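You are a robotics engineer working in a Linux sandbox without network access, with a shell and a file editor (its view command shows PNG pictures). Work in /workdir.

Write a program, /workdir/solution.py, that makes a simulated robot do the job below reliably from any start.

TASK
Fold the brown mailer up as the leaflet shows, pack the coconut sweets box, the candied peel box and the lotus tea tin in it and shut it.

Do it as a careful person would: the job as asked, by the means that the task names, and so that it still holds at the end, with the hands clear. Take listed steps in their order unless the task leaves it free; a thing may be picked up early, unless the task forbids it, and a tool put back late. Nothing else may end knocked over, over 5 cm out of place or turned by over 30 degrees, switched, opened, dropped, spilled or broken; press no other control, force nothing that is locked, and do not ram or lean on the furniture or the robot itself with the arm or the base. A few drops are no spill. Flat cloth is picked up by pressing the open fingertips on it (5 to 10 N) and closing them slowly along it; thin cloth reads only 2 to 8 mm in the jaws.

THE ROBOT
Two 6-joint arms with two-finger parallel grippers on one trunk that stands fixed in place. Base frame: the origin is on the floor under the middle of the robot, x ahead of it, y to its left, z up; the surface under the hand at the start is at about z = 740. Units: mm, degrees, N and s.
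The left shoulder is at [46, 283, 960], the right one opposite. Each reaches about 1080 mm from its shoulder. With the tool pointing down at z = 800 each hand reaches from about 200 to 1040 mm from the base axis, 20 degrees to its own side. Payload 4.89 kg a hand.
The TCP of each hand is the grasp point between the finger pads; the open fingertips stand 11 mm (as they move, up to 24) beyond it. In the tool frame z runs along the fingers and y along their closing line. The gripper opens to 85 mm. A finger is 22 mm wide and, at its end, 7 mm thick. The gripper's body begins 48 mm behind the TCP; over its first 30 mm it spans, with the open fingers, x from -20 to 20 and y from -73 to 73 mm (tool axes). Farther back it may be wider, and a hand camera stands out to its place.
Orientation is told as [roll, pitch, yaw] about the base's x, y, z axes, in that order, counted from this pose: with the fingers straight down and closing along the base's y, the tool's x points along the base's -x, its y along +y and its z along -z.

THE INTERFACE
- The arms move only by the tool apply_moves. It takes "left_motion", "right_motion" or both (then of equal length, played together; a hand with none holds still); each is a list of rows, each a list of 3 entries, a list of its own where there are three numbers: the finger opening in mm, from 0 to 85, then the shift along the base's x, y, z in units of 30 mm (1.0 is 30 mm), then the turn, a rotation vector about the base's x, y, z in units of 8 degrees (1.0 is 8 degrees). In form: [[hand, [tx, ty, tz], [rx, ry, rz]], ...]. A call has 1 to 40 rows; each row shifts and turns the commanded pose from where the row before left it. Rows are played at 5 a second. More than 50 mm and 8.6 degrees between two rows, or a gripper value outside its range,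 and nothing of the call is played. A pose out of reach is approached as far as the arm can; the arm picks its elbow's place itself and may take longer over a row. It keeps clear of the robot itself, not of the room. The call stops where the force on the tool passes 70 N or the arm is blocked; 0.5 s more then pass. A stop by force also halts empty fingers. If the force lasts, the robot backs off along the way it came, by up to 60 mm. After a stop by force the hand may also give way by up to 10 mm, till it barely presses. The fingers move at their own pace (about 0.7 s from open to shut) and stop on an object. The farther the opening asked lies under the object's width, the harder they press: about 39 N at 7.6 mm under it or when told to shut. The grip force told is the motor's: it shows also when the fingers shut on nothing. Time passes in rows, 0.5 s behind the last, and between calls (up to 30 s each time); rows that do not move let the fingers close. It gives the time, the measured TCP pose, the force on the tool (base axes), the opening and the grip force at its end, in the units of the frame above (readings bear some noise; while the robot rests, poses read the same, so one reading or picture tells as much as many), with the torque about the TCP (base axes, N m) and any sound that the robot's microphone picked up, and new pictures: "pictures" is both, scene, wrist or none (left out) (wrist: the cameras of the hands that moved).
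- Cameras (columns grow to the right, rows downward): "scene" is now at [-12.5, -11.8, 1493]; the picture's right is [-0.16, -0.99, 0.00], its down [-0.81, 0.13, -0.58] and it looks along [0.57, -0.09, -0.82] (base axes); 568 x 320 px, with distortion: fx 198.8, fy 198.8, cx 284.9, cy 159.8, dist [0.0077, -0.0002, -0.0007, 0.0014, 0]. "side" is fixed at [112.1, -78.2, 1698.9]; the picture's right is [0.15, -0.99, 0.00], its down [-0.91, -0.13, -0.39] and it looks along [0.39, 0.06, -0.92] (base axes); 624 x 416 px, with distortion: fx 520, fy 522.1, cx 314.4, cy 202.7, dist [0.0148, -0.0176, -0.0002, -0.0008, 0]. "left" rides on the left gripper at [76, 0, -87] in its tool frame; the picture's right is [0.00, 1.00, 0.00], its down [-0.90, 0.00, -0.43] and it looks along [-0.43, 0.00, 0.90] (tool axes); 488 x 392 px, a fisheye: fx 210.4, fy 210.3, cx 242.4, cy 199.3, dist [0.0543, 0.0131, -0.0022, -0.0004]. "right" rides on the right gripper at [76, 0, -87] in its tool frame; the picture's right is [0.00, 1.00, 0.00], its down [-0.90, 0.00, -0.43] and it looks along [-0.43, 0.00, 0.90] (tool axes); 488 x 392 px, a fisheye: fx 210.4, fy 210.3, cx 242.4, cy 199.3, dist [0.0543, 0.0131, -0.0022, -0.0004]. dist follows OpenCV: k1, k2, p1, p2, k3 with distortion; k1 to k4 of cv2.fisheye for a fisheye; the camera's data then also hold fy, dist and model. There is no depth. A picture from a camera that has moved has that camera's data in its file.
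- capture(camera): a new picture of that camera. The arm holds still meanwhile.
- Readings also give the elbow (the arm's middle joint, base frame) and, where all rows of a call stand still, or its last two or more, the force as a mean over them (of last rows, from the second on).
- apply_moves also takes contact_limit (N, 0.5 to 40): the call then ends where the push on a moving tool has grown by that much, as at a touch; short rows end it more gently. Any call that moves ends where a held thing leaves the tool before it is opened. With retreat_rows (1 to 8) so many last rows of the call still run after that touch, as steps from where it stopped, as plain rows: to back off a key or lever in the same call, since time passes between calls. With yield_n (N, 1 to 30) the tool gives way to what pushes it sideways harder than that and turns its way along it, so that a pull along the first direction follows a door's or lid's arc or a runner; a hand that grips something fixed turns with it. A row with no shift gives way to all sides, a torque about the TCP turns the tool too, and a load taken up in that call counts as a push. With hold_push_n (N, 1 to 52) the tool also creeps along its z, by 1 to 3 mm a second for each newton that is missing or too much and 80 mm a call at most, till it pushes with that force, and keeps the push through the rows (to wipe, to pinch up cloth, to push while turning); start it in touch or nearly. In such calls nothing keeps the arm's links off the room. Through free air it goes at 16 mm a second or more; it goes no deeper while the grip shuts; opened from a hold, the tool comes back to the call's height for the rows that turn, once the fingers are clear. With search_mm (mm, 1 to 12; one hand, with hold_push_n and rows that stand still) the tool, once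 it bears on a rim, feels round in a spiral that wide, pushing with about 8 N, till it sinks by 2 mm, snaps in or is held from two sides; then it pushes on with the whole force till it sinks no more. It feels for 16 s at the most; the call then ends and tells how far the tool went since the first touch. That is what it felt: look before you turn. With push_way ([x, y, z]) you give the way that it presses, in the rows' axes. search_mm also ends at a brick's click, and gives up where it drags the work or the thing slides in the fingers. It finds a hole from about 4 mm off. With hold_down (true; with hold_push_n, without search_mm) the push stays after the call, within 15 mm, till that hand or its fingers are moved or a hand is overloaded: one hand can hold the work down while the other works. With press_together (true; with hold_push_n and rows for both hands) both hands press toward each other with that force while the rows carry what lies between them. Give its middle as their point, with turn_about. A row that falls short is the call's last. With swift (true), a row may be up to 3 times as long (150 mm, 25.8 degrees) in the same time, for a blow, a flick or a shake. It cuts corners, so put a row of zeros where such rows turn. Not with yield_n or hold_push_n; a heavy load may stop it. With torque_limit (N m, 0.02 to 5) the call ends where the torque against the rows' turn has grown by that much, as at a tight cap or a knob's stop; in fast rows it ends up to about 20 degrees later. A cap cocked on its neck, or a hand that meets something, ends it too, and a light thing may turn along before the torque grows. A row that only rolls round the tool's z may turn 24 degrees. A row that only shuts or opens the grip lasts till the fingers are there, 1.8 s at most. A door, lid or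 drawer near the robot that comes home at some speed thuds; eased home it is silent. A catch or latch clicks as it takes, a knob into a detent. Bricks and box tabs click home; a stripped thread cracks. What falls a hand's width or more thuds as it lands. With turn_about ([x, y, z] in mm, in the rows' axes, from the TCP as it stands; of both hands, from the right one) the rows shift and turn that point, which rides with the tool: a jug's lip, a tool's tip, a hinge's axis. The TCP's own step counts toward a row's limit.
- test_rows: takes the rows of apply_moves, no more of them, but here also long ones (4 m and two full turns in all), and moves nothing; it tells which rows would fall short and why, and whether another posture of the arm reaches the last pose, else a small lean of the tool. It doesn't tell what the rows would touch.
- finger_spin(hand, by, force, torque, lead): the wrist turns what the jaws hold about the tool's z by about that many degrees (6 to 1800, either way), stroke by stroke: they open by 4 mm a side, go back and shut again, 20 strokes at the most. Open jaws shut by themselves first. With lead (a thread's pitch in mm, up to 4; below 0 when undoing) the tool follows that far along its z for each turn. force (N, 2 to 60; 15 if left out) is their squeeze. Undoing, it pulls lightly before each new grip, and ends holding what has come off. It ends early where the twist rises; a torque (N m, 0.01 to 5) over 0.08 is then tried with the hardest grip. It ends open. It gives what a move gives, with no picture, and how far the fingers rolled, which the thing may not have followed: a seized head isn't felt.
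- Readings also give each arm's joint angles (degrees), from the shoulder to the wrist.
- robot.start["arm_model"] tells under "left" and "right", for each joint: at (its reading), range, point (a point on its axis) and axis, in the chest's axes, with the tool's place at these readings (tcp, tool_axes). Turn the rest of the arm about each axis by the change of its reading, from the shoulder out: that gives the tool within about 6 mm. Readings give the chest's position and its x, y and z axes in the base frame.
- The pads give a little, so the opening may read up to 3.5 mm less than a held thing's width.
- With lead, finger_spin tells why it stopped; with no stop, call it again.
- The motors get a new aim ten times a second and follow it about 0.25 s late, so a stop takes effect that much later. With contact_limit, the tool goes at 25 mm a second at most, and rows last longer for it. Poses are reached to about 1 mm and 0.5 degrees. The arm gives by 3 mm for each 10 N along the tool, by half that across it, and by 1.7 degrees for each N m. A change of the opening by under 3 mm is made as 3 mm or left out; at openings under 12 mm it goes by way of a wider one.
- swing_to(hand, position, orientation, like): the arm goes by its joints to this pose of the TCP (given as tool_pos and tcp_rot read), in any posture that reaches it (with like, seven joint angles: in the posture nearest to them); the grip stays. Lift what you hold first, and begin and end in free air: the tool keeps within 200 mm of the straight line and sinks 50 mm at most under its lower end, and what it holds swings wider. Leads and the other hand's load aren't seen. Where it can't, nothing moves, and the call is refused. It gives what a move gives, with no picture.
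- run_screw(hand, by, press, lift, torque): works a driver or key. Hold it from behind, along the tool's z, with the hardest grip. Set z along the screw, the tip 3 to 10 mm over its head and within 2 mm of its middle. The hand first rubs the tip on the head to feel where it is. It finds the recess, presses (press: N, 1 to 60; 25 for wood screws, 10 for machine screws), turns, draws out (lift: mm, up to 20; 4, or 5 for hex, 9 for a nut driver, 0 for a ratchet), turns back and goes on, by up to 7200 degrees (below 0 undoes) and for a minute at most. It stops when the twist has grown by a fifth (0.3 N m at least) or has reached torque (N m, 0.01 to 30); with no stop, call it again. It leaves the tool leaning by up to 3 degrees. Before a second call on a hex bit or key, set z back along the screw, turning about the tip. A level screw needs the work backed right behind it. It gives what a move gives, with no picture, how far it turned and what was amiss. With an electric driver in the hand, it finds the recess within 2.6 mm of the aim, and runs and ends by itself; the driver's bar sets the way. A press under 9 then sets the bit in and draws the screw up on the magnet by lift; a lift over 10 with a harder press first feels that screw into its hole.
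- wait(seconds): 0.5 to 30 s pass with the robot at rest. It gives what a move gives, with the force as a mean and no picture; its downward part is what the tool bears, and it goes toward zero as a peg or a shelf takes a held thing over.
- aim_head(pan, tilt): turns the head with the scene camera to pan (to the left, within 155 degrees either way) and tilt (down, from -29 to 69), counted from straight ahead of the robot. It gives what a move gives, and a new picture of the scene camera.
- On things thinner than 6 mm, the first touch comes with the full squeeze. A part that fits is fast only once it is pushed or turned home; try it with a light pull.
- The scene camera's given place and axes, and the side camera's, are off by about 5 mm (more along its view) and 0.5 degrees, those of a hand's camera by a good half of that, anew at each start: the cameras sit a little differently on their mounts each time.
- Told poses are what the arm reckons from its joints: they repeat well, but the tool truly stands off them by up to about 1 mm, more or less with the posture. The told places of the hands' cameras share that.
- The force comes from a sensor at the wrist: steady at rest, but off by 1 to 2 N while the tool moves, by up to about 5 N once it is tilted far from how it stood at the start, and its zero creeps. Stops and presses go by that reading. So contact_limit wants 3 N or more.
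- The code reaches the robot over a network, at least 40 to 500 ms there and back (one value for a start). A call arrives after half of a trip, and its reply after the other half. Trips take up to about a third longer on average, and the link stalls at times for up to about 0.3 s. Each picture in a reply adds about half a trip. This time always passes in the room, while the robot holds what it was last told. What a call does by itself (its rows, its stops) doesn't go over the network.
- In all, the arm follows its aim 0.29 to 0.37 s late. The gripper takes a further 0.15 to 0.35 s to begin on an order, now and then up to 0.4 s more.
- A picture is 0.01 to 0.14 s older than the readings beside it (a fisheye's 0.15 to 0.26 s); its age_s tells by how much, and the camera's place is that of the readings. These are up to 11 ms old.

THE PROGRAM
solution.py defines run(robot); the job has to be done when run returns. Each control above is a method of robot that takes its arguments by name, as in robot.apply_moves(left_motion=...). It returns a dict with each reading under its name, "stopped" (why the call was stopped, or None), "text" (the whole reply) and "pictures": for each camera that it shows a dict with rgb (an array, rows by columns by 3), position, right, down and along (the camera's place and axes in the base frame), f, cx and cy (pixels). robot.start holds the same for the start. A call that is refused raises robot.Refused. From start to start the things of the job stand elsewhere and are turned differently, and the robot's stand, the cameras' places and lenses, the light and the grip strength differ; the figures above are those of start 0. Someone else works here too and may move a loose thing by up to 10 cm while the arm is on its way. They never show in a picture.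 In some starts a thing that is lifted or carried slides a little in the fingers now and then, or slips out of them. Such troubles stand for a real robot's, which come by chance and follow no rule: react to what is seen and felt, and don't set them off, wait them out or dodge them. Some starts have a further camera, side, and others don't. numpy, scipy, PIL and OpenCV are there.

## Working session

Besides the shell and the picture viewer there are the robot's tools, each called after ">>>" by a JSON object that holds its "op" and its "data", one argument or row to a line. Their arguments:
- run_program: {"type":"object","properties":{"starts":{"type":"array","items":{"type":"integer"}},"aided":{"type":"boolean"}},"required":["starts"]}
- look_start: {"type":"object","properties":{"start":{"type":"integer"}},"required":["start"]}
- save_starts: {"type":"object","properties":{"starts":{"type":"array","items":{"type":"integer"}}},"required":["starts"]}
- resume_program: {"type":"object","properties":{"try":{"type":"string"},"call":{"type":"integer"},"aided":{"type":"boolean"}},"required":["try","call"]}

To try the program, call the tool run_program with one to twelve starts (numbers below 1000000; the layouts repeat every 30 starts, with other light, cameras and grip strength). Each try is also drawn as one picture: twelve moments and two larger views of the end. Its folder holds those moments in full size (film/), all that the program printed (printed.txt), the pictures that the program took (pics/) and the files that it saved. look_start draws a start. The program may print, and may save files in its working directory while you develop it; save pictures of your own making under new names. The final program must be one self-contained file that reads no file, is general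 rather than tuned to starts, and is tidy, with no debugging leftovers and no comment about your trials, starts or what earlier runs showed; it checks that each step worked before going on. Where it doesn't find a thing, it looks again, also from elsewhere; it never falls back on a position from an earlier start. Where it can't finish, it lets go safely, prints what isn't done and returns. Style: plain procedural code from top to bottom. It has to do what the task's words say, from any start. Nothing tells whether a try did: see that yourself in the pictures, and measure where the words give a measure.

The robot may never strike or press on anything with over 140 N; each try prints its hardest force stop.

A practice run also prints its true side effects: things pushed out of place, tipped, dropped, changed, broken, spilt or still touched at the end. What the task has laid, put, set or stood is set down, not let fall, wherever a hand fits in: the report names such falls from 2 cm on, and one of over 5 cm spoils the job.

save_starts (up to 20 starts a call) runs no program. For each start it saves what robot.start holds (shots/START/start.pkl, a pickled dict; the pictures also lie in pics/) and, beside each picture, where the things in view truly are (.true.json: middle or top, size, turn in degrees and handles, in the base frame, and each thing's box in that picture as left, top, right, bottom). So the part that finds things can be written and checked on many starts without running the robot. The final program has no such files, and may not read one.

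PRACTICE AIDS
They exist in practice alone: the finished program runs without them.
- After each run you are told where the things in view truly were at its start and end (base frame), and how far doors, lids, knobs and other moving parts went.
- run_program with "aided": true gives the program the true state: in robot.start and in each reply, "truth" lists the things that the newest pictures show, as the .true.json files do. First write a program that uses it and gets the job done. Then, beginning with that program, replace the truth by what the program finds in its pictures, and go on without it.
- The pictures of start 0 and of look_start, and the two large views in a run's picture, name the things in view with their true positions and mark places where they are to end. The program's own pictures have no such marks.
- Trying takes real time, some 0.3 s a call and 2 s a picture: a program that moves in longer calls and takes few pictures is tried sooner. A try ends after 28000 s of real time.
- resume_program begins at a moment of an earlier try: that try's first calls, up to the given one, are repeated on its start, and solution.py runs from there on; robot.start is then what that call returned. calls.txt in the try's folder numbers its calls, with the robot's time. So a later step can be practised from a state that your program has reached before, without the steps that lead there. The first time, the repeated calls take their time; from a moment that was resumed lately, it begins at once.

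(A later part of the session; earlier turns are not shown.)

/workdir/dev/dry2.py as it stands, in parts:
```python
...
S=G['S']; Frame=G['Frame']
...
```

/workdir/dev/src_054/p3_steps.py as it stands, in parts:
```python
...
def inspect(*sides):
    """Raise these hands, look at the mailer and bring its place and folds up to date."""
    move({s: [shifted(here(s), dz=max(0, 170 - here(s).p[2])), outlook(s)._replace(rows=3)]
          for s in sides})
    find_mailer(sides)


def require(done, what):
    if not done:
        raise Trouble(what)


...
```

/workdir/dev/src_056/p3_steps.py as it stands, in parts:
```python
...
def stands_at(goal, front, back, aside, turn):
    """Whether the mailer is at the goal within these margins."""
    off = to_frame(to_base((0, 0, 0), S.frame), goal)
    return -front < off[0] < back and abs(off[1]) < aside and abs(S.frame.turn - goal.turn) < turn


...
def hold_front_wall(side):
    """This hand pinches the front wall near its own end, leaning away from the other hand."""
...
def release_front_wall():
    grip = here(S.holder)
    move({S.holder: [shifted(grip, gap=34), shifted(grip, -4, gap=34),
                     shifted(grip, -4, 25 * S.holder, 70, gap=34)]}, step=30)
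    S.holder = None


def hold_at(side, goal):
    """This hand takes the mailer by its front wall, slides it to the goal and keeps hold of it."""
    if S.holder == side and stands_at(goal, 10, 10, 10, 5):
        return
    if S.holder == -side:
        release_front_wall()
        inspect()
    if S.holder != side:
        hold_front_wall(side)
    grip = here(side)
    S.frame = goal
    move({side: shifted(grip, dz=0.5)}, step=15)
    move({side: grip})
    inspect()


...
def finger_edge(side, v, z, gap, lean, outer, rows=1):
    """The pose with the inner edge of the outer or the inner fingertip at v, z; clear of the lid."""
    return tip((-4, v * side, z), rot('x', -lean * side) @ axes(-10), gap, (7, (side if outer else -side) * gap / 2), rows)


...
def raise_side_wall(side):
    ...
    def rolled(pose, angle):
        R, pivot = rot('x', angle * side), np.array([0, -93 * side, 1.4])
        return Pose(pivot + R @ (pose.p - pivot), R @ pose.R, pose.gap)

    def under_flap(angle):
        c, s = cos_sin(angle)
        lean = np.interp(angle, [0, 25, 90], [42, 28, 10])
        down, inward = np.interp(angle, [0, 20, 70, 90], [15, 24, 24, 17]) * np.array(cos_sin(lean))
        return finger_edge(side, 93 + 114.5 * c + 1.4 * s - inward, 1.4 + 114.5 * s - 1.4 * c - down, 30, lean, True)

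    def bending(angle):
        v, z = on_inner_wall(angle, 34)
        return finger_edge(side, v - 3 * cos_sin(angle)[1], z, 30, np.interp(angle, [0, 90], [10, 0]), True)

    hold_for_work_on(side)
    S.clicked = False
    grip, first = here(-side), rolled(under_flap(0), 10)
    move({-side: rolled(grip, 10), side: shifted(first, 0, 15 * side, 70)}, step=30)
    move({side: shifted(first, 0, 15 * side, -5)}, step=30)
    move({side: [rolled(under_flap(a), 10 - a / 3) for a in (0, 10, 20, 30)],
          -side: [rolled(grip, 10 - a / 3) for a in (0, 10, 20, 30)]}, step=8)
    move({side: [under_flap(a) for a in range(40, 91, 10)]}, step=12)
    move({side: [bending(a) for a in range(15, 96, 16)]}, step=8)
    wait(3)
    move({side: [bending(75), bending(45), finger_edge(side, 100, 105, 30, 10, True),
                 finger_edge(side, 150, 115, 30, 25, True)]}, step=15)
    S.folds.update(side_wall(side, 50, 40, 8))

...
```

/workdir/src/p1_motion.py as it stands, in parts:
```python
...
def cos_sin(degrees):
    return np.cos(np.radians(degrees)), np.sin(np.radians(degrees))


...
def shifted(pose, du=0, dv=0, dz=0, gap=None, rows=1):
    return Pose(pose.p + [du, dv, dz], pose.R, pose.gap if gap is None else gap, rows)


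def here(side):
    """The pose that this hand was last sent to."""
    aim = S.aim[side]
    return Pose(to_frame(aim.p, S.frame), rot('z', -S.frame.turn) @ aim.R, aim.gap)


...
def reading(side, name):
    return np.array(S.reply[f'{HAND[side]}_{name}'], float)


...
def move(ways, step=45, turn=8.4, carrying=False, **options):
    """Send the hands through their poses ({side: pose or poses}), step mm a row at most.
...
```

```bash
cd /workdir && cat dev/mk.py && cat dev/sum.sh dev/f.sh && cat dev/e3.py && cat dev/t11.py && cat dev/t20.py
```

```text
"""mk.py [final] [from RUN STAGE] [to STAGE] [exp FILE]"""
import sys,glob
a=sys.argv[1:]; s=''.join(open(f).read() for f in sorted(glob.glob('/workdir/src/p*.py')))
if 'final' not in a:
    res='None'
    if 'from' in a:
        i=a.index('from'); d=glob.glob(f'/workdir/runs/{a[i+1]}*')[0]; res=open(f'{d}/state{a[i+2]}.txt').read(); print('resume',d.split('/')[-1],'call',eval(res)[1])
    s+=open('/workdir/dev/debug.py').read()+f"_RESUME = {res}\n_LAST = {a[a.index('to')+1] if 'to' in a else 99}\n"
    if 'exp' in a: s+=open(a[a.index('exp')+1]).read()
compile(s,'solution','exec'); open('/workdir/solution.py','w').write(s)
# sum.sh RUNNUMBER
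cd /workdir; for r in $(ls -d runs/$1*); do echo "== $r"; grep -E '^    [0-9]|FAILED|FORCED|DONE|RETRY|Trouble|MISSED|Error|sh0\.[0-7]|^[A-Z][a-z]+ ' $r/log.txt | sed -E 's/ find_good:[0-9]+//; s/ inspect:[0-9]+//; s/ tilt0//; s/ (L|R)(BE|FE|IW|OW|WT)=(8[5-9]|9[0-4])//g; s/ STOP stopped in/ STOP/; s/\{l: //; s/,r: //' | cut -c1-${W:-165} | head -${H:-14}; done; date +%H:%M
# f.sh RUN first last [keys regex]: calls of a run, only the angles asked for
cd /workdir; python3 - "$@" <<'PY'
import sys,glob,re
a=sys.argv[1:]; d=glob.glob(f'runs/{a[0]}*')[-1]; keys=a[3] if len(a)>3 else '.*'
for l in open(d+'/full.txt'):
    n=int(l.split()[0])
    if int(a[1])<=n<=int(a[2]):
        l=re.sub(r'<\w+:\d+','',l.rstrip()); l=re.sub(r' ([A-Z]+)=-?\d+',lambda m:m.group(0) if re.fullmatch(keys,m.group(1)) else '',l)
        print(l.replace('{l: ','').replace(',r: ','').replace('}','').replace('stopped in ','')[:190])
PY

_carry, _dropped = carry, set()
def carry(grasp, way, step):
    f = sys._getframe(1)
    if f.f_code.co_name == 'pack' and f.f_locals['name'] not in _dropped:
        name = f.f_locals['name']; _dropped.add(name)
        seed = int(abs(S.table.x * 1000 + S.table.y * 77)) + len(name)
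        v = np.random.default_rng(seed).uniform(25, 112) * grasp.side
        a, b = way[3], way[4]; k = np.clip((v - a.p[1]) / (b.p[1] - a.p[1]), 0, 1)
        _carry(grasp, way[:4] + [a._replace(p=a.p * (1 - k) + b.p * k)], step)
        set_gap(grasp.side, grasp.width + 8); set_gap(grasp.side, 0); take_picture(grasp.side)
        t = _D.truth.get(name)
        print('FORCED', name[:4], 'v', round(v), t and (np.round(to_frame(t['centre'], S.frame)).tolist(), t['tilt'], round(wrap(t['yaw'] - S.frame.turn, 180))))
        raise Trouble('it slipped out of the fingers')
    return _carry(grasp, way, step)
import sys,pickle,glob; sys.path.insert(0,'/workdir/dev')
from off import *
import off
def plain_to(v):
    if isinstance(v, tuple) and v and isinstance(v[0], str) and v[0] in 'FP': return (Frame if v[0] == 'F' else Pose)(*v[1:])
    if isinstance(v, dict): return {k: plain_to(x) for k, x in v.items()}
    return v
def records(run):
    d=glob.glob(f'/workdir/runs/{run}*')[0]; files=sorted((f[:-4] for f in glob.glob(d+'/pics/*.png')),key=lambda f:int(f.split('/')[-1].split('_')[0]))
    files=[f for f in files if int(f.split('/')[-1].split('_')[0])>0]
    for r in pickle.load(open(d+'/rec.pkl','rb')):
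        r['files']=[files[i] for i in r['pics'] if i<len(files)]; yield r
def load(r):
    vars(S).update({k:plain_to(v) for k,v in pickle.loads(r['state']).items()}); return [pic(f) for f in r['files']]
if __name__=='__main__':
    R=[r for r in records('049') if r['kind']=='good']
    ims=[]
    for i in (2,5,11):
        r=R[i]; P=load(r); print(r['name'],r['files'])
        p=P[-1]; im=p.rgb[:,:,::-1].copy(); im[np.isnan(p.hidden)]=im[np.isnan(p.hidden)]//2+np.array([100,0,100],np.uint8); ims.append(im)
    cv2.imwrite('/workdir/v/a.png',np.hstack(ims))
import sys; sys.path.insert(0,'/workdir/dev')
from t11 import *
rows=[]
for run in ('060_start54','060_start60','058_start64'):
    R=[r for r in records(run) if r['kind']=='mailer']
    r=R[-1]; P=load(r); fit,state=find_mailer(P,r['states']); print(run,round(fit.share,2),state,{k:round(fit.folds[k]) for k in ('lid','tuck',('wing',1),('wing',-1))})
    rows.append(np.vstack([overlay(p,fit.frame,fit.folds,k=3)[150:650,(650 if p.side==-1 else 200):][:,:600] for p in P]))
cv2.imwrite('/workdir/v/a.png',np.hstack(rows))
```

```bash
cd /workdir && ls runs | tail -40 && ls dev && cat dev/dbg.py 2>/dev/null | head -150
```

```text
054_start8
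054_start9
055_start41
055_start42
055_start43
056_start44
056_start45
056_start46
056_start47
056_start48
056_start49
056_start50
056_start51
056_start52
056_start53
057_start45
057_start51
057_start54
057_start55
057_start56
057_start57
057_start58
057_start59
057_start60
057_start61
058_start45
058_start57
058_start60
058_start62
058_start63
058_start64
058_start65
058_start66
059_start64
060_start54
060_start55
060_start56
060_start58
060_start59
060_start60
base0.py
base1.py
cam.py
debug.py
dry.py
dry2.py
e1.py
e2.py
e3.py
f.sh
last.sh
lay.py
logs.sh
mk.py
mk.sh
model.py
mont.py
off.py
s1.py
s2.py
s3.py
s4.py
s5.py
s6.py
s6_047.py
src_054
src_056
sum.sh
t1.py
t10.py
t11.py
t12.py
t13.py
t14.py
t15.py
t16.py
t17.py
t18.py
t19.py
t2.py
t20.py
t3.py
t4.py
t5.py
t6.py
t7.py
t8.py
t9.py
```

```bash
cd /workdir && cat dev/debug.py && cat dev/off.py && cat dev/dry2.py && cp -r src dev/src_060
```

```text
# ======================= development only
import sys, pickle, base64, traceback, inspect as _I
_D = SimpleNamespace(calls=0, truth={}, pics=0, rec=[], last={}, lid=None)
_KEY = {'front': 'FW', 'back': 'BW', 'lid': 'L', 'tuck': 'TF', 'front ear': 'FE', 'back ear': 'BE', 'wing': 'LW', 'outer': 'OW', 'top': 'WT', 'inner': 'IW'}
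def _short(n): return _KEY[n] if isinstance(n, str) else 'RL'[n[1] > 0] + _KEY[n[0]]
def _where():
    skip = ('move', 'call', '_where', 'run', 'set_gap', 'wait', 'look', 'take_picture', '<listcomp>', 'carry', 'carry_out', 'g')
    out = []; f = sys._getframe()
    while f:
        if f.f_globals is globals() and f.f_code.co_name not in skip and f.f_code.co_name[0] != '_': out.append(f'{f.f_code.co_name}:{f.f_lineno}')
        f = f.f_back
    return '<'.join(out[:2])
def _angles(names=None):
    A = {''.join(w[0] for w in n.split()[2:]).upper(): t['now'] for n, t in _D.truth.items() if 'now' in t and 'mailer' in n}
    return {k: v for k, v in A.items() if not names or k in names}
def _tframe():
    t = _D.truth.get('brown mailer')
    return Frame(t['centre'][0], t['centre'][1], wrap(t['yaw'] + 90)) if t else None
def _state():
    t = _tframe(); s = ' '.join(f'{k}={v:.0f}' for k, v in sorted(_angles().items()) if abs(v) > 2.5)
    if t: s += f' box{np.round(to_frame((t.x, t.y, 0), S.frame)[:2]).astype(int).tolist()},{t.turn - S.frame.turn:.0f}'
    k = _D.truth.get('brown mailer tuck flap')
    if k and 744 < k['centre'][2] < 840 and S.folds.get('back', 0) < 10: s += f" tz{k['centre'][2] - 740:.0f}"
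    return s.replace(', ', ',')
class _Proxy:
    def __init__(s, robot): s.robot = robot; s.start = robot.start; s.Refused = robot.Refused
    def __getattr__(s, name):
        def call(**k):
            r = getattr(s.robot, name)(**k); _D.calls += 1
            if r.get('truth'): _D.truth = {t['name']: t for t in r['truth']}
            for n, t in _D.truth.items():
                if n in GOODS or n == 'brown mailer':
                    c = np.array(t['centre']); o = _D.last.get(n); _D.last[n] = c
                    far = min(np.linalg.norm(c - r[h + '_tool_pos']) for h in ('left', 'right')) if 'left_tool_pos' in r else 999
                    if o is not None and np.linalg.norm(c - o) > 25 and 'slide_to' not in _where() and 'hold_at' not in _where() and 'nudge' not in _where() and (n == 'brown mailer' or far > 45):
                        print('    0 MOVED', _D.calls, _where(), n[:7], np.round(c - o).tolist(), 'tilt', t.get('tilt'))
            if name == 'capture': _D.pics += 1; return r
            if 'L' in _angles(): _D.lid = (_angles()['L'], _angles().get('TF'))
            F = {h[0]: np.round(np.array(r[h + '_contact_force']) @ rot('z', S.frame.turn)).astype(int).tolist() for h in ('left', 'right')}
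            notes = [l[:110] for l in r['text'].split('\n') if 'heard' in l or 'out of reach' in l]
            if r['stopped']: notes.append('STOP ' + r['stopped'][:75])
            line = f"{_D.calls} t{r['t']:.0f} {_where()} {F} g{r['left_finger_gap']},{r['right_finger_gap']} {_state()} {' '.join(notes)}".replace(', ', ',').replace("'", '')
            _D.full.write(line + '\n')
            dull = all('heard: click' in n or ('left the tool' in n and 'pack' not in line and 'pick' not in line and 'aside' not in line) or ('changed by as much' in n and ('lower' in line or 'shut_lid' in line)) for n in notes)
            if not dull or max(np.linalg.norm(f) for f in F.values()) > 38: print('   ', line)
            return r
        return call
def _dump(): return pickle.dumps({k: _plain(v) for k, v in vars(S).items() if k not in ('robot', 'reply')})
def _plain(v):
    if isinstance(v, Frame): return ('F', *map(float, v))
    if isinstance(v, Pose): return ('P', *v)
    if isinstance(v, dict): return {k: _plain(x) for k, x in v.items()}
    return v
def _rich(v):
    if isinstance(v, tuple) and v and isinstance(v[0], str) and v[0] in 'FP': return (Frame if v[0] == 'F' else Pose)(*v[1:])
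    if isinstance(v, dict): return {k: _rich(x) for k, x in v.items()}
    return v
_fm, _fg = find_mailer, find_good
def find_mailer(pictures, states):
    before, pre = S.frame, _dump()
    fit, state = _fm(pictures, states)
    t, A = _tframe(), _angles(); d = to_frame((fit.frame.x, fit.frame.y, 0), before)
    _D.rec.append(dict(kind='mailer', pics=list(range(_D.pics - len(pictures), _D.pics)), state=pre, states=list(states), truth=_D.truth, where=_where()))
    seen = ' '.join(f"{_short(n)}={fit.folds[n]:.0f}/{A.get(_short(n), np.nan):.0f}" for n in state)
    print(f"  look {_D.calls} {_I.stack(0)[2].function} sh{fit.share:.2f} moved({d[0]:.1f},{d[1]:.1f},{fit.frame.turn - before.turn:.1f})"
          + (f" err({fit.frame.x - t.x:.1f},{fit.frame.y - t.y:.1f},{fit.frame.turn - t.turn:.1f})" if t else '') + ' ' + seen.replace('/nan', ''))
    return fit, state
def find_good(name, pictures, frame, us, vs, packed=False, **k):
    r, score = _fg(name, pictures, frame, us, vs, packed, **k); t = _D.truth.get(name)
    _D.rec.append(dict(kind='good', name=name, pics=list(range(_D.pics - len(pictures), _D.pics)), state=_dump(), truth=_D.truth, args=(tuple(frame), us, vs, packed)))
    s = f"  {name[:4]} {_D.calls} {_I.stack(0)[1].function} sc{score:.2f} at{np.round(to_frame((r.x, r.y, 0), S.frame if packed else S.table)[:2]).astype(int).tolist()},{wrap(r.turn, 180):.0f}"
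    if t: s += f" err({r.x - t['centre'][0]:.1f},{r.y - t['centre'][1]:.1f},{0 if name == TIN else wrap(r.turn - t['yaw'], 180):.0f}) z{t['centre'][2] - 740:.0f} tilt{t.get('tilt')}"
    if t and (score < 0.62 or np.hypot(r.x - t['centre'][0], r.y - t['centre'][1]) > 7): s += ' MISSED'
    print(s.replace(', ', ','))
    return r, score
_bia = box_is_at
def box_is_at(name, place, pictures):
    ok = _bia(name, place, pictures); t = _D.truth.get(name)
    off = np.round(to_frame(t['centre'], place)[:2]).tolist() if t else None
    print(f'  jaws {_D.calls} {name[:4]} {ok} true off {off}' + ('' if ok and (not t or abs(off[0]) < 8) else ' MISSED'))
    return ok
_TRY = [0]
def _counted(f):
    def g(*a):
        ok = f(*a)
        if not ok: print('RETRY', f.__name__, a, _D.calls, _state())
        return ok
    return g
def run(robot):
    sys.stdout = open('log.txt', 'w', buffering=1); _D.full = open('full.txt', 'w', buffering=1)
    try:
        begin(_Proxy(robot)); first = 0
        if _RESUME:
            first, _D.calls, blob = _RESUME
            vars(S).update({k: _rich(v) for k, v in pickle.loads(base64.b64decode(blob)).items()})
        for i, step in list(enumerate([('survey', survey, lambda: True)] + STEPS))[first:_LAST + 1]:
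            print(f'STAGE {i} {step[0]} call {_D.calls} t={S.reply.get("t")}')
            open(f'state{i}.txt', 'w').write(repr((i, _D.calls, base64.b64encode(_dump()).decode())))
            if i: carry_out(step[0], step[1], _counted(step[2]), *step[3:])
            else:
                survey(); print('  table', np.round(S.table, 1).tolist(), 'blank', np.round(S.frame, 1).tolist(), len(S.housings))
        print('DONE', _state(), 'LID', _D.lid, 't', S.reply['t'])
    except Exception as e:
        print('FAILED', _state()); print(''.join(traceback.format_exc().splitlines(True)[-7:]))
        if isinstance(e, Trouble): let_go()
    pickle.dump(_D.rec, open('rec.pkl', 'wb'))
    sys.stdout.close(); sys.stdout = sys.__stdout__
"""offline access to the program's functions"""
import sys,glob,json,cv2,numpy as np,time
sys.path.insert(0,'/workdir/dev'); import cam; from lay import things
G={}
for f in ('p1_motion','p2_vision'): exec(compile(open(f'/workdir/src/{f}.py').read(),f,'exec'),G)
globals().update(G)
class Files:
    def capture(s,camera): return {'pictures':{camera:cam.load(s.path)}}
S.robot=Files(); S.mount={1:np.zeros(6),-1:np.zeros(6)}; S.folds={}; S.table=Frame(370,0,0)
def pic(path):
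    S.robot.path=path; p=take_picture(1 if path.endswith('left') else -1); p.rgb=cam.load(path)['rgb']; return p
def overlay(p,frame,folds,mount=None,k=2):
    im=cv2.resize(p.rgb[:,:,::-1],None,fx=k,fy=k,interpolation=cv2.INTER_CUBIC).copy()
    faces=mailer_faces(frame,folds); mount=S.mount[p.side] if mount is None else mount
    for f in faces[1::2]: cv2.polylines(im,[np.round((project(p,f,mount)+.5)*k*16-8).astype(np.int32)],True,(255,80,0),1,cv2.LINE_AA,4)
    idx,n,px,tot=outline_errors(p,faces,mount,3)
    for q in px: cv2.circle(im,tuple(np.round((q+.5)*k-.5).astype(int).tolist()),1,(0,0,255),-1)
    return im
"""dry run of src/* with stubbed vision. usage: dry2.py edge yc [v]"""
import sys,numpy as np
sys.path.insert(0,'/workdir/dev'); import model as M; from dry import Fake
G={}
for f in ('p1_motion','p2_vision','p3_steps','p4_goods','p5_run'): exec(compile(open(f'/workdir/src/{f}.py').read(),f,'exec'),G)
S=G['S']; Frame=G['Frame']
edge,yc=float(sys.argv[1]),float(sys.argv[2]); verbose=len(sys.argv)>3
import inspect as I
def where(): return '>'.join(f'{f.function}:{f.lineno}' for f in I.stack()[::-1] if f.filename[:2] in('p3','p4','p5') or f.function=='survey')[-70:]
KEY={'front':'FW','back':'BW','lid':'L','tuck':'TF','front ear':'FE','back ear':'BE','wing':'LW','outer':'OW','top':'WT','inner':'IW'}
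low=[]
class F2(Fake):
    def apply_moves(s,**k):
        import io,contextlib
        rows={h:k[h+'_motion'] for h in s.p if k.get(h+'_motion')}
        p={h:s.p[h].copy() for h in rows}; R={h:s.R[h].copy() for h in rows}; out={}
        ang={(KEY[n] if isinstance(n,str) else 'RL'[n[1]>0]+KEY[n[0]]):a for n,a in S.folds.items()}; T=M.pose_panels(ang)
        for h in rows:
            for i,(g,t,r) in enumerate(rows[h]):
                p[h]=p[h]+30*np.array(t); R[h]=M.Rot.from_rotvec(8*np.array(r),degrees=True).as_matrix()@R[h]
                parts=M.world((p[h],R[h],g)); X=np.vstack(list(parts.values()))[::4]
                Y=G['to_frame'](X,S.table)
                if 'p4' not in [f.filename[:2] for f in I.stack(0)] and not S.packed: low.append(Y[Y[:,2]<32][::5,:2])
                if verbose and (np.linalg.norm(t)*30>21 or np.linalg.norm(r)*8>7):
                    Y=G['to_frame'](X,S.frame)
                    if np.abs(Y).max(1).min()<260:
                        for n in M.PAN:
                            d=M.pdist(Y,n,T).min()
                            if d<5 and d<out.get(h[0]+'/'+n,(9,))[0]: out[h[0]+'/'+n]=(d,i+1)
                if S.folds.get('back') and not any(f.function in('shut_lid','crease_tuck_flap') for f in I.stack(0)):
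                    for kk,XX in parts.items():
                        if kk[:3] in('pad','fol'): continue
                        Y=G['to_frame'](XX[::3],S.frame)
                        if np.abs(Y).max(1).min()>220: continue
                        for bw in ((78,86) if S.folds['back']<90 else (89,)):
                            TT=M.pose_panels({**ang,'BW':bw})
                            for n in('L','TF','LLW','RLW'):
                                d=M.pdist(Y,n,TT).min(); key=f'{h[0]}.{kk.strip("+-")}/{n}'
                                if d<8 and d<out.get(key,(9,))[0]: out[key]=(d,i+1)
        b=io.StringIO()
        with contextlib.redirect_stdout(b): r=Fake.apply_moves(s,**k)
        msg=b.getvalue().split('):')[-1].strip()+' '+' '.join(f'{k}={d:.0f}@{i}' for k,(d,i) in out.items())
        if msg.strip(): print(where(),f'[{len(next(iter(rows.values())))}]',msg)
        for h in s.p: r[h+'_contact_force']=[0,0,0]
        return r
r=F2(0); G['begin'](r)
tab=Frame(edge,yc,0)
for i,X in enumerate((91,196,301)): r.obst[f'H{i}']=(np.array([edge+X,yc-378,740.]),np.array([edge+X,yc-378,850.]),30)
for i,Y in enumerate(range(-200,201,50)): r.obst[f'leaf{i}']=(np.array([edge+385,yc+Y,740.]),np.array([edge+585,yc+Y,1005.]),3)
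r.obst['glass']=(np.array([edge+95,yc+495,740.]),np.array([edge+95,yc+495,820.]),28); r.obst['pot']=(np.array([edge-10,yc+480,740.]),np.array([edge-10,yc+480,810.]),35)
G['find_mailer']=lambda pictures,states:(G['Fit'](S.frame,S.folds,None,1),{}); G['require']=lambda *a:None; G['look']=lambda *a:[]; G['holding']=lambda g:True
G['press']=lambda t,f:G['move'](t)
G['find_good']=lambda name,*a,**k:((Frame(*G['to_base']((0,G['PACKING'][name][4]*S.tin_side,0),S.frame)[:2],0),1) if k.get('packed') else (S.goods[name],1)); G['locate']=lambda *a:None
_sg=G['set_gap']
def sg(side,gap):
    _sg(side,gap); f=I.stack(0)[1]
    return f.frame.f_locals['grasp'].width if f.function=='pick_up' else 3
G['set_gap']=sg
def survey():
    S.table=tab; S.frame=Frame(edge+125,yc,0)
    for u, v, z, yaw in ((150, 150, 270, 0), (60, 120, 240, -90), (60, 150, 240, 0)):
        G['move']({s: G['tip']((u, v * s, z), G['axes'](yaw=yaw * s), 85) for s in (1,-1)})
    S.frame=Frame(edge+125,yc,15); S.housings=[np.array([edge+X,yc-378,874]) for X in (91,196,301)]
    S.goods={G['TIN']:Frame(edge+130,yc-273,0),G['COCONUT']:Frame(edge+139,yc+266,29),G['CANDIED']:Frame(edge+208,yc-287,49)}
survey()
for st in G['STEPS']: st[1](*st[3:]); st[2](*st[3:])
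print('t',r.t,'calls',r.n,{k[:4]:np.round(G['to_frame']((v.x,v.y,0),tab)[:2]).tolist() for k,v in S.goods.items()})
L=np.vstack(low)
print('low sweep',' '.join(f"{x}:{L[(L[:,0]>=x)&(L[:,0]<x+25),1].min():.0f}..{L[(L[:,0]>=x)&(L[:,0]<x+25),1].max():.0f}" for x in range(0,400,25) if ((L[:,0]>=x)&(L[:,0]<x+25)).any()))
```

```bash
cd /workdir && H=40 W=220 sh dev/sum.sh 060_start56; H=40 W=220 sh dev/sum.sh 057_start56
```

```text
== runs/060_start56
RETRY side_wall_is_raised (-1,) 201 BW=88 FW=90 RFE=82 box[-1,-1],0
  look 211 side_wall_is_raised sh0.69 moved(-0.2,-10.9,0.7) err(0.8,-10.9,0.6) ROW=50 RWT=40 RIW=8
  look 216 hold_at sh0.60 moved(0.3,-1.0,0.3) err(0.8,-11.1,0.5) 
  look 219 hold_at sh0.72 moved(0.2,-1.0,0.3) err(0.7,-11.1,0.5) 
    227 t426 lock_side_wall:842 [4,-1,11][-5,16,45]} g3.2,48.7 FW=92 RBE=111 RFE=112 RIW=116 ROW=78 RWT=4 box[-1,11],-1 
    228 t428 lock_side_wall:844 [5,-4,10][-5,25,50]} g3.2,48.7 FW=91 RBE=108 RFE=108 RIW=116 ROW=77 RWT=5 box[-1,11],-1 
    229 t429 lock_side_wall:844 [4,-10,12][-6,31,48]} g3.2,48.4 FW=91 RBE=105 RFE=105 RIW=117 ROW=77 RWT=5 box[-1,10],-1 
    230 t431 lock_side_wall:844 [4,-17,12][-5,35,43]} g3.2,48.4 FW=91 RBE=104 RFE=104 RIW=117 ROW=78 RWT=5 box[0,7],-1 
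    231 t432 lock_side_wall:844 [5,-18,11][-5,36,42]} g3.2,48.1 FW=91 RBE=104 RFE=103 RIW=117 ROW=78 RWT=5 box[0,7],-1 
While trying to lock the right side wall: the double wall is not in the jaws.
    232 t434 let_go:177 [5,-20,11][-4,39,40]} g3.2,47.3 FW=91 RBE=103 RFE=102 RIW=118 ROW=79 RWT=5 box[0,6],-1 
    233 t438 let_go:185 [-1,-1,0][0,15,37]} g14.8,46.4 FW=92 RBE=101 RFE=101 RIW=122 ROW=82 RWT=3 box[2,-4],-2 
    234 t439 let_go:183 [-1,-1,0][0,0,1]} g14.8,36.5 FW=91 RIW=120 RWT=13 box[1,-3],-1 STOP row 2 (right hand): the force on the tool changed by as much as 
RETRY side_wall_is_locked (-1,) 241 RIW=73 RWT=9 box[0,0],-0
  look 248 hold_at sh0.74 moved(1.6,-2.4,0.3) err(0.1,-2.4,0.5) 
While trying to lock the right side wall: the double wall is not in the jaws.
    263 t486 let_go:183 [-1,0,0][1,1,0]} g14.8,51.9 FW=91 RIW=123 ROW=79 box[-1,-10],0 STOP row 2 (right hand): the force on the tool changed by as much as 
RETRY side_wall_is_locked (-1,) 270 RIW=72 RWT=7 box[0,0],-0
  look 277 hold_at sh0.70 moved(0.2,-2.3,0.8) err(0.7,-2.4,0.0) 
While trying to lock the right side wall: the double wall is not in the jaws.
    292 t532 let_go:183 [-1,0,0][1,0,0]} g14.8,53.6 FW=90 RIW=120 ROW=76 box[-1,-10],-0 STOP row 2 (right hand): the force on the tool changed by as much as 
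RETRY side_wall_is_locked (-1,) 299 RIW=72 RWT=6 box[0,0],0
  look 306 hold_at sh0.74 moved(-0.1,-2.0,0.5) err(0.5,-2.0,0.8) 
While trying to lock the right side wall: the double wall is not in the jaws.
    322 t589 let_go:183 [-1,0,0][1,0,0]} g14.8,54.8 FW=90 RIW=95 ROW=68 RWT=6 box[-1,4],0 STOP row 2 (right hand): the force on the tool changed by as much as 
RETRY side_wall_is_locked (-1,) 329 RIW=73 RWT=6 box[-1,0],-1
  look 336 hold_at sh0.75 moved(0.2,-2.1,0.6) err(-0.3,-2.2,0.8) 
While trying to lock the right side wall: the double wall is not in the jaws.
RETRY side_wall_is_locked (-1,) 358 RIW=77 RWT=24 box[-1,0],-1
  look 387 side_wall_is_locked sh0.60 moved(0.5,-7.1,0.3) err(0.4,-5.5,0.6) ROW=45 RWT=50 RIW=60
  look 390 side_wall_is_locked sh0.79 moved(0.3,-5.1,0.5) err(0.2,-3.5,0.7) ROW=45 RWT=35 RIW=60
RETRY side_wall_is_locked (-1,) 390 BW=91 FW=90 box[0,4],-1
While trying to lock the right side wall: the double wall is not in the jaws.
    405 t740 let_go:183 [-1,0,0][1,2,2]} g14.8,35.1 FW=90 RIW=108 RWT=68 box[-1,3],-1 STOP row 2 (right hand): the force on the tool changed by as much as 
RETRY side_wall_is_locked (-1,) 412 RIW=77 ROW=52 RWT=40 box[0,0],-0
FAILED RIW=77 ROW=52 RWT=40 box[0,0],-0
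Traceback (most recent call last):
<run_path>.Trouble: could not lock the right side wall
17:57
== runs/057_start56
RETRY side_wall_is_raised (-1,) 190 BW=88 FW=90 RFE=81 box[0,0],-0
  coco 265 pick_up sc0.59 at[244,248],68 err(-0.4,-3.7,-3) z11 MISSED
DONE LLW=94 RLW=95 box[-1,0],0 LID (91.4, 88.1) t 736.5
17:57
```

```bash
cd /workdir && sh dev/f.sh 060_start56 180 216 'R..|FW'; echo; sh dev/f.sh 057_start56 170 200 'R..|FW'; echo;  sh dev/f.sh 058_start64 168 192 'R..|FW'
```

```text
180 t344 release_front_wall:617 [-1,0,0][0,1,0] g60.3,33.9 FW=90 RBE=81 RFE=82 box[-1,0],-0
181 t348 inspect:525 [0,1,0][0,0,0] g60.3,60.0 RBE=81 RFE=82 box[-1,0],-0
182 t349 inspect:526 [-1,1,-1][0,1,0] g60.3,60.0 RBE=81 RFE=82 box[-1,0],-0
185 t353 hold_front_wall:609 [-1,-1,1][0,1,0] g34.5,60.0 FW=90 RFE=82 box[0,0],-0
186 t355 hold_front_wall:610 [-1,-1,0][0,1,0] g3.2,60.0 FW=90 RFE=82 box[1,0],1
187 t357 hold_at:633 [-1,0,1][0,1,0] g2.9,60.0 FW=90 RBE=81 RFE=82 box[0,0],-0
188 t358 hold_at:634 [-1,0,1][0,1,0] g2.9,60.0 FW=90 RBE=81 RFE=82 box[0,0],-0
189 t359 inspect:525 [-1,-1,1][0,0,0] g2.9,60.0 FW=90 RFE=82 box[0,0],-0
190 t360 inspect:526 [-1,-1,1][0,0,0] g2.9,60.0 FW=90 RFE=82 box[0,0],-0
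192 t362 raise_side_wall:814 [-2,0,3][0,1,-1] g2.9,29.9 FW=90 box[0,3],-0
193 t364 raise_side_wall:815 [-2,0,4][0,1,0] g2.9,29.9 FW=90 box[0,3],-0
194 t366 raise_side_wall:816 [-1,6,17][0,1,-1] g2.9,29.9 FW=90 RBE=81 RFE=82 box[0,-2],-0
195 t369 raise_side_wall:818 [-1,5,17][0,0,0] g2.9,29.9 FW=90 RBE=81 RFE=82 box[0,-2],-0
196 t372 raise_side_wall:819 [-1,5,18][1,1,0] g2.9,29.9 FW=90 RBE=81 RFE=82 box[0,-2],-0
197 t376 raise_side_wall:820 [0,4,17][1,1,0] g2.9,29.9 FW=90 RBE=81 RFE=82 box[0,-3],-0
198 t378 raise_side_wall:821 [0,3,16][0,1,-1] g2.9,29.9 FW=90 RBE=81 box[0,-3],-0
199 t380 inspect:525 [0,2,16][0,1,0] g2.9,60.0 FW=90 RFE=82 box[0,-3],-0
200 t381 inspect:526 [0,3,17][0,0,0] g2.9,60.0 FW=90 RFE=82 box[0,-3],-0
202 t383 raise_side_wall:814 [0,-4,13][-1,1,-1] g2.9,29.9 FW=90 box[-1,0],0
203 t385 raise_side_wall:815 [0,-3,12][0,1,-1] g2.9,29.9 FW=90 box[-1,1],0
204 t386 raise_side_wall:816 [-3,15,15][0,-10,7] g2.9,31.6 FW=90 RFE=82 RIW=28 RWT=17 box[-1,4],0
205 t390 raise_side_wall:818 [-3,6,16][0,0,0] g2.9,29.9 FW=90 RFE=87 RIW=44 RWT=18 box[-1,1],0
206 t393 raise_side_wall:819 [-2,6,17][1,0,2] g2.9,29.9 FW=90 RBE=88 RFE=88 RIW=87 RWT=21 box[-1,1],0
207 t396 raise_side_wall:820 [0,3,14][0,0,2] g2.9,29.9 FW=90 RBE=88 RFE=88 RIW=88 RWT=20 box[0,1],0
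208 t399 raise_side_wall:821 [-1,4,15][0,1,-1] g2.9,29.9 FW=90 RIW=49 RWT=8 box[-1,1],0
209 t401 inspect:525 [-1,2,14][0,0,0] g2.9,60.0 FW=90 RFE=85 box[-1,1],0
210 t402 inspect:526 [-1,2,15][0,1,0] g2.9,60.0 FW=90 RFE=85 box[-1,0],0
212 t405 hold_at:633 [0,-2,13][1,1,0] g2.9,60.0 FW=90 RFE=85 box[1,10],-0
213 t406 hold_at:634 [-1,-4,14][1,0,0] g2.9,60.0 FW=90 RFE=85 box[0,10],-0
214 t407 inspect:525 [-1,-2,15][0,0,0] g2.9,60.0 FW=90 RFE=85 box[0,10],-0
215 t408 inspect:526 [-1,-2,13][0,0,0] g2.9,60.0 FW=90 RFE=85 box[0,10],-0

170 t334 inspect:525 [0,-1,-1][1,0,0] g60.3,60.0 RBE=82 RFE=81 box[0,0],-1
171 t336 inspect:526 [0,0,-1][1,0,0] g60.3,60.0 RBE=82 RFE=81 box[0,0],-1
174 t340 hold_front_wall:609 [-1,0,1][1,0,0] g34.5,60.0 FW=90 RFE=81 box[0,0],-1
175 t341 hold_front_wall:610 [-1,0,0][1,0,0] g2.9,60.0 FW=90 RFE=81 box[0,0],0
176 t343 hold_at:633 [-1,0,0][1,0,0] g2.9,60.0 FW=90 RBE=82 RFE=81 box[0,0],-0
177 t344 hold_at:634 [-1,0,1][1,0,0] g2.9,60.0 FW=90 RBE=82 RFE=81 box[0,0],-0
178 t346 inspect:525 [-2,0,1][0,0,0] g2.9,60.0 FW=90 RFE=81 box[0,0],-0
179 t347 inspect:526 [-1,0,0][0,0,0] g2.9,60.0 FW=90 RFE=81 box[0,0],-0
181 t349 raise_side_wall:814 [-2,0,4][0,1,-1] g2.9,29.9 FW=90 box[0,0],-0
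182 t350 raise_side_wall:815 [-2,-1,0][0,1,-1] g2.9,29.9 FW=90 box[0,1],-0
183 t352 raise_side_wall:816 [-1,3,10][0,1,-1] g2.9,29.9 FW=90 RBE=82 RFE=81 box[1,-3],-0
184 t355 raise_side_wall:818 [-2,2,10][0,1,0] g2.9,29.9 FW=90 RBE=82 RFE=81 box[1,-3],-0
185 t358 raise_side_wall:819 [-2,2,10][0,0,0] g2.9,29.9 FW=90 RBE=82 RFE=81 box[1,-3],-0
186 t362 raise_side_wall:820 [-2,2,10][0,1,1] g2.9,29.9 FW=90 RBE=82 RFE=81 box[1,-3],-0
187 t365 raise_side_wall:821 [-1,2,10][1,1,-1] g2.9,29.9 FW=90 RBE=82 box[1,-3],-0
188 t366 inspect:525 [-2,1,11][0,1,0] g2.9,60.0 FW=90 RFE=81 box[1,-3],-0
189 t368 inspect:526 [-1,1,9][0,1,0] g2.9,60.0 FW=90 RFE=81 box[1,-3],-0
191 t370 raise_side_wall:814 [-2,0,9][0,1,-1] g2.9,29.9 FW=90 box[0,2],-0
192 t371 raise_side_wall:815 [-2,0,9][0,2,-1] g2.9,29.9 FW=90 box[0,2],-0
193 t373 raise_side_wall:816 [-2,3,10][0,-1,-1] g2.9,30.4 FW=90 RBE=82 RFE=81 RIW=10 ROW=17 RWT=12 box[0,1],-0
194 t376 raise_side_wall:818 [-2,2,10][0,0,0] g2.9,29.9 FW=90 RIW=6 ROW=86 RWT=6 box[1,1],1
195 t379 raise_side_wall:819 [0,0,7][0,1,2] g2.9,29.9 FW=90 RBE=89 RIW=11 ROW=90 RWT=78 box[0,1],1
196 t383 raise_side_wall:820 [-2,3,10][1,0,2] g2.9,29.9 FW=90 RBE=90 RIW=10 ROW=90 RWT=78 box[0,1],1
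197 t386 raise_side_wall:821 [-1,-1,8][0,1,-1] g2.9,29.9 FW=90 RWT=43 box[0,1],-0
198 t387 inspect:525 [-1,1,9][0,1,0] g2.9,60.0 FW=90 RFE=86 box[0,0],-0
199 t388 inspect:526 [1,1,7][0,1,0] g2.9,60.0 FW=90 RFE=86 box[0,0],-0

168 t326 lock_side_wall:848 [-1,1,1][0,0,-1] g0.0,2.7 FW=89 RBE=82 RFE=83 box[0,1],1
169 t327 press:164 [0,0,1][0,0,-1] g0.0,2.7 FW=89 RBE=82 RFE=83 box[0,1],1
170 t328 press:166 [-3,1,19][1,0,-2] g0.0,2.7 FW=90 RBE=82 RFE=83 box[0,1],1 heard: click
171 t330 press:171 [-3,1,19][1,0,-2] g0.0,2.7 FW=90 RBE=82 RFE=83 box[0,1],1
172 t330 press:171 [-3,0,17][0,1,-1] g0.0,2.7 FW=90 RBE=82 RFE=83 box[0,1],-0
173 t332 lock_side_wall:850 [0,1,0][0,0,-1] g0.0,2.7 FW=90 RBE=82 RFE=83 box[0,1],1
174 t334 inspect:525 [0,1,-1][0,0,-1] g60.0,2.7 FW=90 RBE=82 RFE=83 box[0,1],1
175 t335 inspect:526 [0,0,-1][0,0,-1] g60.0,2.7 FW=90 RBE=82 RFE=83 box[0,1],1
177 t337 release_front_wall:617 [0,1,-1][0,0,0] g60.0,34.0 FW=90 RBE=82 RFE=83 box[0,1],0
178 t341 inspect:525 [-1,0,0][0,0,-1] g60.0,60.0 RBE=82 RFE=83 box[0,1],0
179 t342 inspect:526 [-1,1,0][0,-1,-1] g60.0,60.0 RBE=82 RFE=83 box[0,1],0
182 t346 hold_front_wall:609 [0,1,0][0,0,-1] g34.0,60.0 FW=90 RFE=83 box[0,1],1
183 t347 hold_front_wall:610 [0,1,0][0,-1,-1] g2.7,60.0 FW=90 RFE=83 box[0,1],-0
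184 t349 hold_at:633 [0,0,0][0,0,-1] g2.7,60.0 FW=90 RBE=82 RFE=83 box[0,0],-1
185 t350 hold_at:634 [0,0,0][0,-1,-1] g2.7,60.0 FW=90 RBE=82 RFE=83 box[0,-1],-1
186 t352 inspect:525 [0,1,0][0,-1,-1] g2.7,60.0 FW=90 RFE=83 box[0,0],-1
187 t353 inspect:526 [0,0,0][0,-1,-1] g2.7,60.0 FW=90 RFE=83 box[0,0],-1
189 t355 raise_side_wall:814 [0,1,0][0,-1,0] g2.7,29.9 FW=90 box[1,3],0
190 t356 raise_side_wall:815 [0,0,-1][-1,-2,0] g2.7,29.9 FW=90 box[1,3],0
191 t358 raise_side_wall:816 [0,3,0][0,-3,0] g3.2,30.4 FW=90 RBE=82 RFE=83 RIW=10 ROW=19 RWT=11 box[0,1],0
192 t361 raise_side_wall:818 [1,2,2][0,-1,-1] g2.7,29.9 FW=90 RIW=6 ROW=86 RWT=6 box[0,1],0
```

```bash
cd /workdir && python3 - <<'EOF'
import re
p='src/p3_steps.py'; s=open(p).read()
old=s[s.index("    def under_flap(angle):"):s.index("    def bending(angle):")]
new='''    def under_flap(angle):
        c, s = cos_sin(angle)
        lean, gap = np.interp(angle, [0, 25, 90], [42, 28, 10]), np.interp(angle, [30, 70], [60, 30])
        down, inward = np.interp(angle, [0, 20, 70, 90], [15, 24, 24, 17]) * np.array(cos_sin(lean))
        return finger_edge(side, 93 + 114.5 * c + 1.4 * s - inward, 1.4 + 114.5 * s - 1.4 * c - down, gap, lean, True)

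'''
s=s.replace(old,new)
old=s[s.index("    grip, first = here(-side), rolled(under_flap(0), 10)"):s.index("    move({side: [rolled(under_flap(a), 10 - a / 3) for a in (0, 10, 20, 30)],")]
new='''    grip, below = here(-side), shifted(rolled(under_flap(0), 10), dz=-27)
    move({-side: rolled(grip, 10), side: shifted(below, 0, 20 * side, 90)}, step=30)
    move({side: shifted(below, 0, 20 * side)}, step=30)
    require(move({side: below}, step=5, contact_limit=7), 'the finger did not get under the flap')
'''
s=s.replace(old,new)
old=s[s.index("    if S.holder == side and stands_at(goal, 10, 10, 10, 5):"):s.index("    if S.holder != side:\n        hold_front_wall(side)")]
new='''    holds_well = S.holder == side and abs(reading(side, 'contact_force')[2]) < 6      # else it has slid in the jaws
    if holds_well and stands_at(goal, 10, 10, 10, 5):
        return
    if S.holder and not holds_well:
        release_front_wall()
        inspect()
'''
s=s.replace(old,new)
open(p,'w').write(s)
EOF
grep -n "def hold_at" -A22 src/p3_steps.py; python3 dev/dry2.py 300 0 2>&1 | grep -E "raise|^t " ; python3 dev/dry2.py 450 0 v 2>&1 | grep -E "raise|^t "
for r in runs/056* runs/057* runs/058*; do grep -E "raise_side_wall:8(21|2[0-9])|inspect" $r/full.txt | grep -B0 -A2 -E "raise_side_wall" | grep inspect | tail -4 | awk '{print $4}' | tr '\n' ' '; echo; done | head -30
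```

```text
47:def hold_at(side, goal):
48-    """This hand takes the mailer by its front wall, slides it to the goal and keeps hold of it."""
49-    holds_well = S.holder == side and abs(reading(side, 'contact_force')[2]) < 6      # else it has slid in the jaws
50-    if holds_well and stands_at(goal, 10, 10, 10, 5):
51-        return
52-    if S.holder and not holds_well:
53-        release_front_wall()
54-        inspect()
55-    if S.holder != side:
56-        hold_front_wall(side)
57-    grip = here(side)
58-    S.frame = goal
59-    move({side: shifted(grip, dz=0.5)}, step=15)
60-    move({side: grip})
61-    inspect()
62-
63-
64-def hold_for_work_on(side):
65-    """The other hand holds the mailer where the flap of this side has room."""
66-    hold_at(-side, on_table(125, 25 - 45 * side))
67-
68-
69-def packing_place():
raise_side_wall:246 [12] hands=6@12 
raise_side_wall:246 [12] hands=6@12 
t 574.2000000000005 calls 235 {'lotu': [130.0, -273.0], 'coco': [241.0, 260.0], 'cand': [208.0, -287.0]}
raise_side_wall:246 [12] hands=6@12 
raise_side_wall:237>hold_for_work_on:66>hold_at:56>hold_front_wall:34 [14]  l/LWT=2@14 l/LIW=2@14
raise_side_wall:246 [12] hands=6@12 
t 574.8000000000005 calls 235 {'lotu': [130.0, -273.0], 'coco': [241.0, 260.0], 'cand': [208.0, -287.0]}
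{l: {l: {l: {l: 
{l: {l: {l: {l: 
{l: {l: {l: {l: 
{l: {l: {l: {l: 
{l: {l: {l: {l: 
{l: {l: {l: {l: 
{l: {l: {l: {l: 

{l: {l: {l: {l: 
{l: {l: {l: {l: 

{l: {l: {l: {l: 
{l: {l: {l: {l: 
{l: {l: {l: {l: 
{l: {l: {l: {l: 
{l: {l: {l: {l: 
{l: {l: {l: {l: 
{l: {l: {l: {l: 
{l: {l: {l: {l: 
{l: {l: {l: {l: 
{l: {l: {l: {l: 
{l: {l: {l: {l: 
{l: {l: {l: {l: 
{l: {l: {l: {l: 
{l: {l: {l: {l: 
{l: {l: {l: {l: 
{l: {l: {l: {l: 
{l: {l: {l: {l: 
```

```bash
cd /workdir && cat runs/05[5-8]*/log.txt | grep -E '^  look' | sed -E 's/.*look [0-9]+ ([a-z_]+) sh([0-9.]+) .*err\(([^)]*)\).*/\1 \2 \3/' | grep -v moved | python3 -c "
import sys,numpy as np,collections
D=collections.defaultdict(list)
for l in sys.stdin:
    a=l.split(); e=[float(x) for x in a[2].split(',')]; D[a[0]].append((float(a[1]),np.hypot(e[0],e[1]),abs(e[2])))
for k,v in D.items():
    v=np.array(v); print(k,len(v),'share pct 0,5,50',np.percentile(v[:,0],[0,5,50]).round(2),'err max',v[:,1].max().round(1),v[:,2].max())
"
```

```text
work_place_is_clear 40 share pct 0,5,50 [0.88 0.92 0.96] err max 1.6 0.7
slide_to_edge 83 share pct 0,5,50 [0.89 0.91 0.94] err max 1.6 0.9
back_wall_stands 29 share pct 0,5,50 [0.85 0.87 0.9 ] err max 1.3 0.8
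front_wall_stands 29 share pct 0,5,50 [0.8  0.92 0.94] err max 1.5 0.9
hold_at 166 share pct 0,5,50 [0.72 0.82 0.89] err max 1.8 0.9
ears_are_in 80 share pct 0,5,50 [0.85 0.85 0.9 ] err max 1.9 0.8
side_wall_is_raised 55 share pct 0,5,50 [0.79 0.83 0.88] err max 1.6 0.9
side_wall_is_locked 54 share pct 0,5,50 [0.81 0.82 0.88] err max 1.6 1.0
stands_for_packing 27 share pct 0,5,50 [0.88 0.9  0.92] err max 1.4 0.6
is_packed 99 share pct 0,5,50 [0.87 0.9  0.92] err max 1.4 0.7
wing_is_folded 50 share pct 0,5,50 [0.9  0.9  0.94] err max 1.5 0.8
tuck_flap_is_creased 25 share pct 0,5,50 [0.97 0.97 0.99] err max 1.4 0.7
lid_is_shut 25 share pct 0,5,50 [0.97 0.97 0.99] err max 1.9 0.9
```

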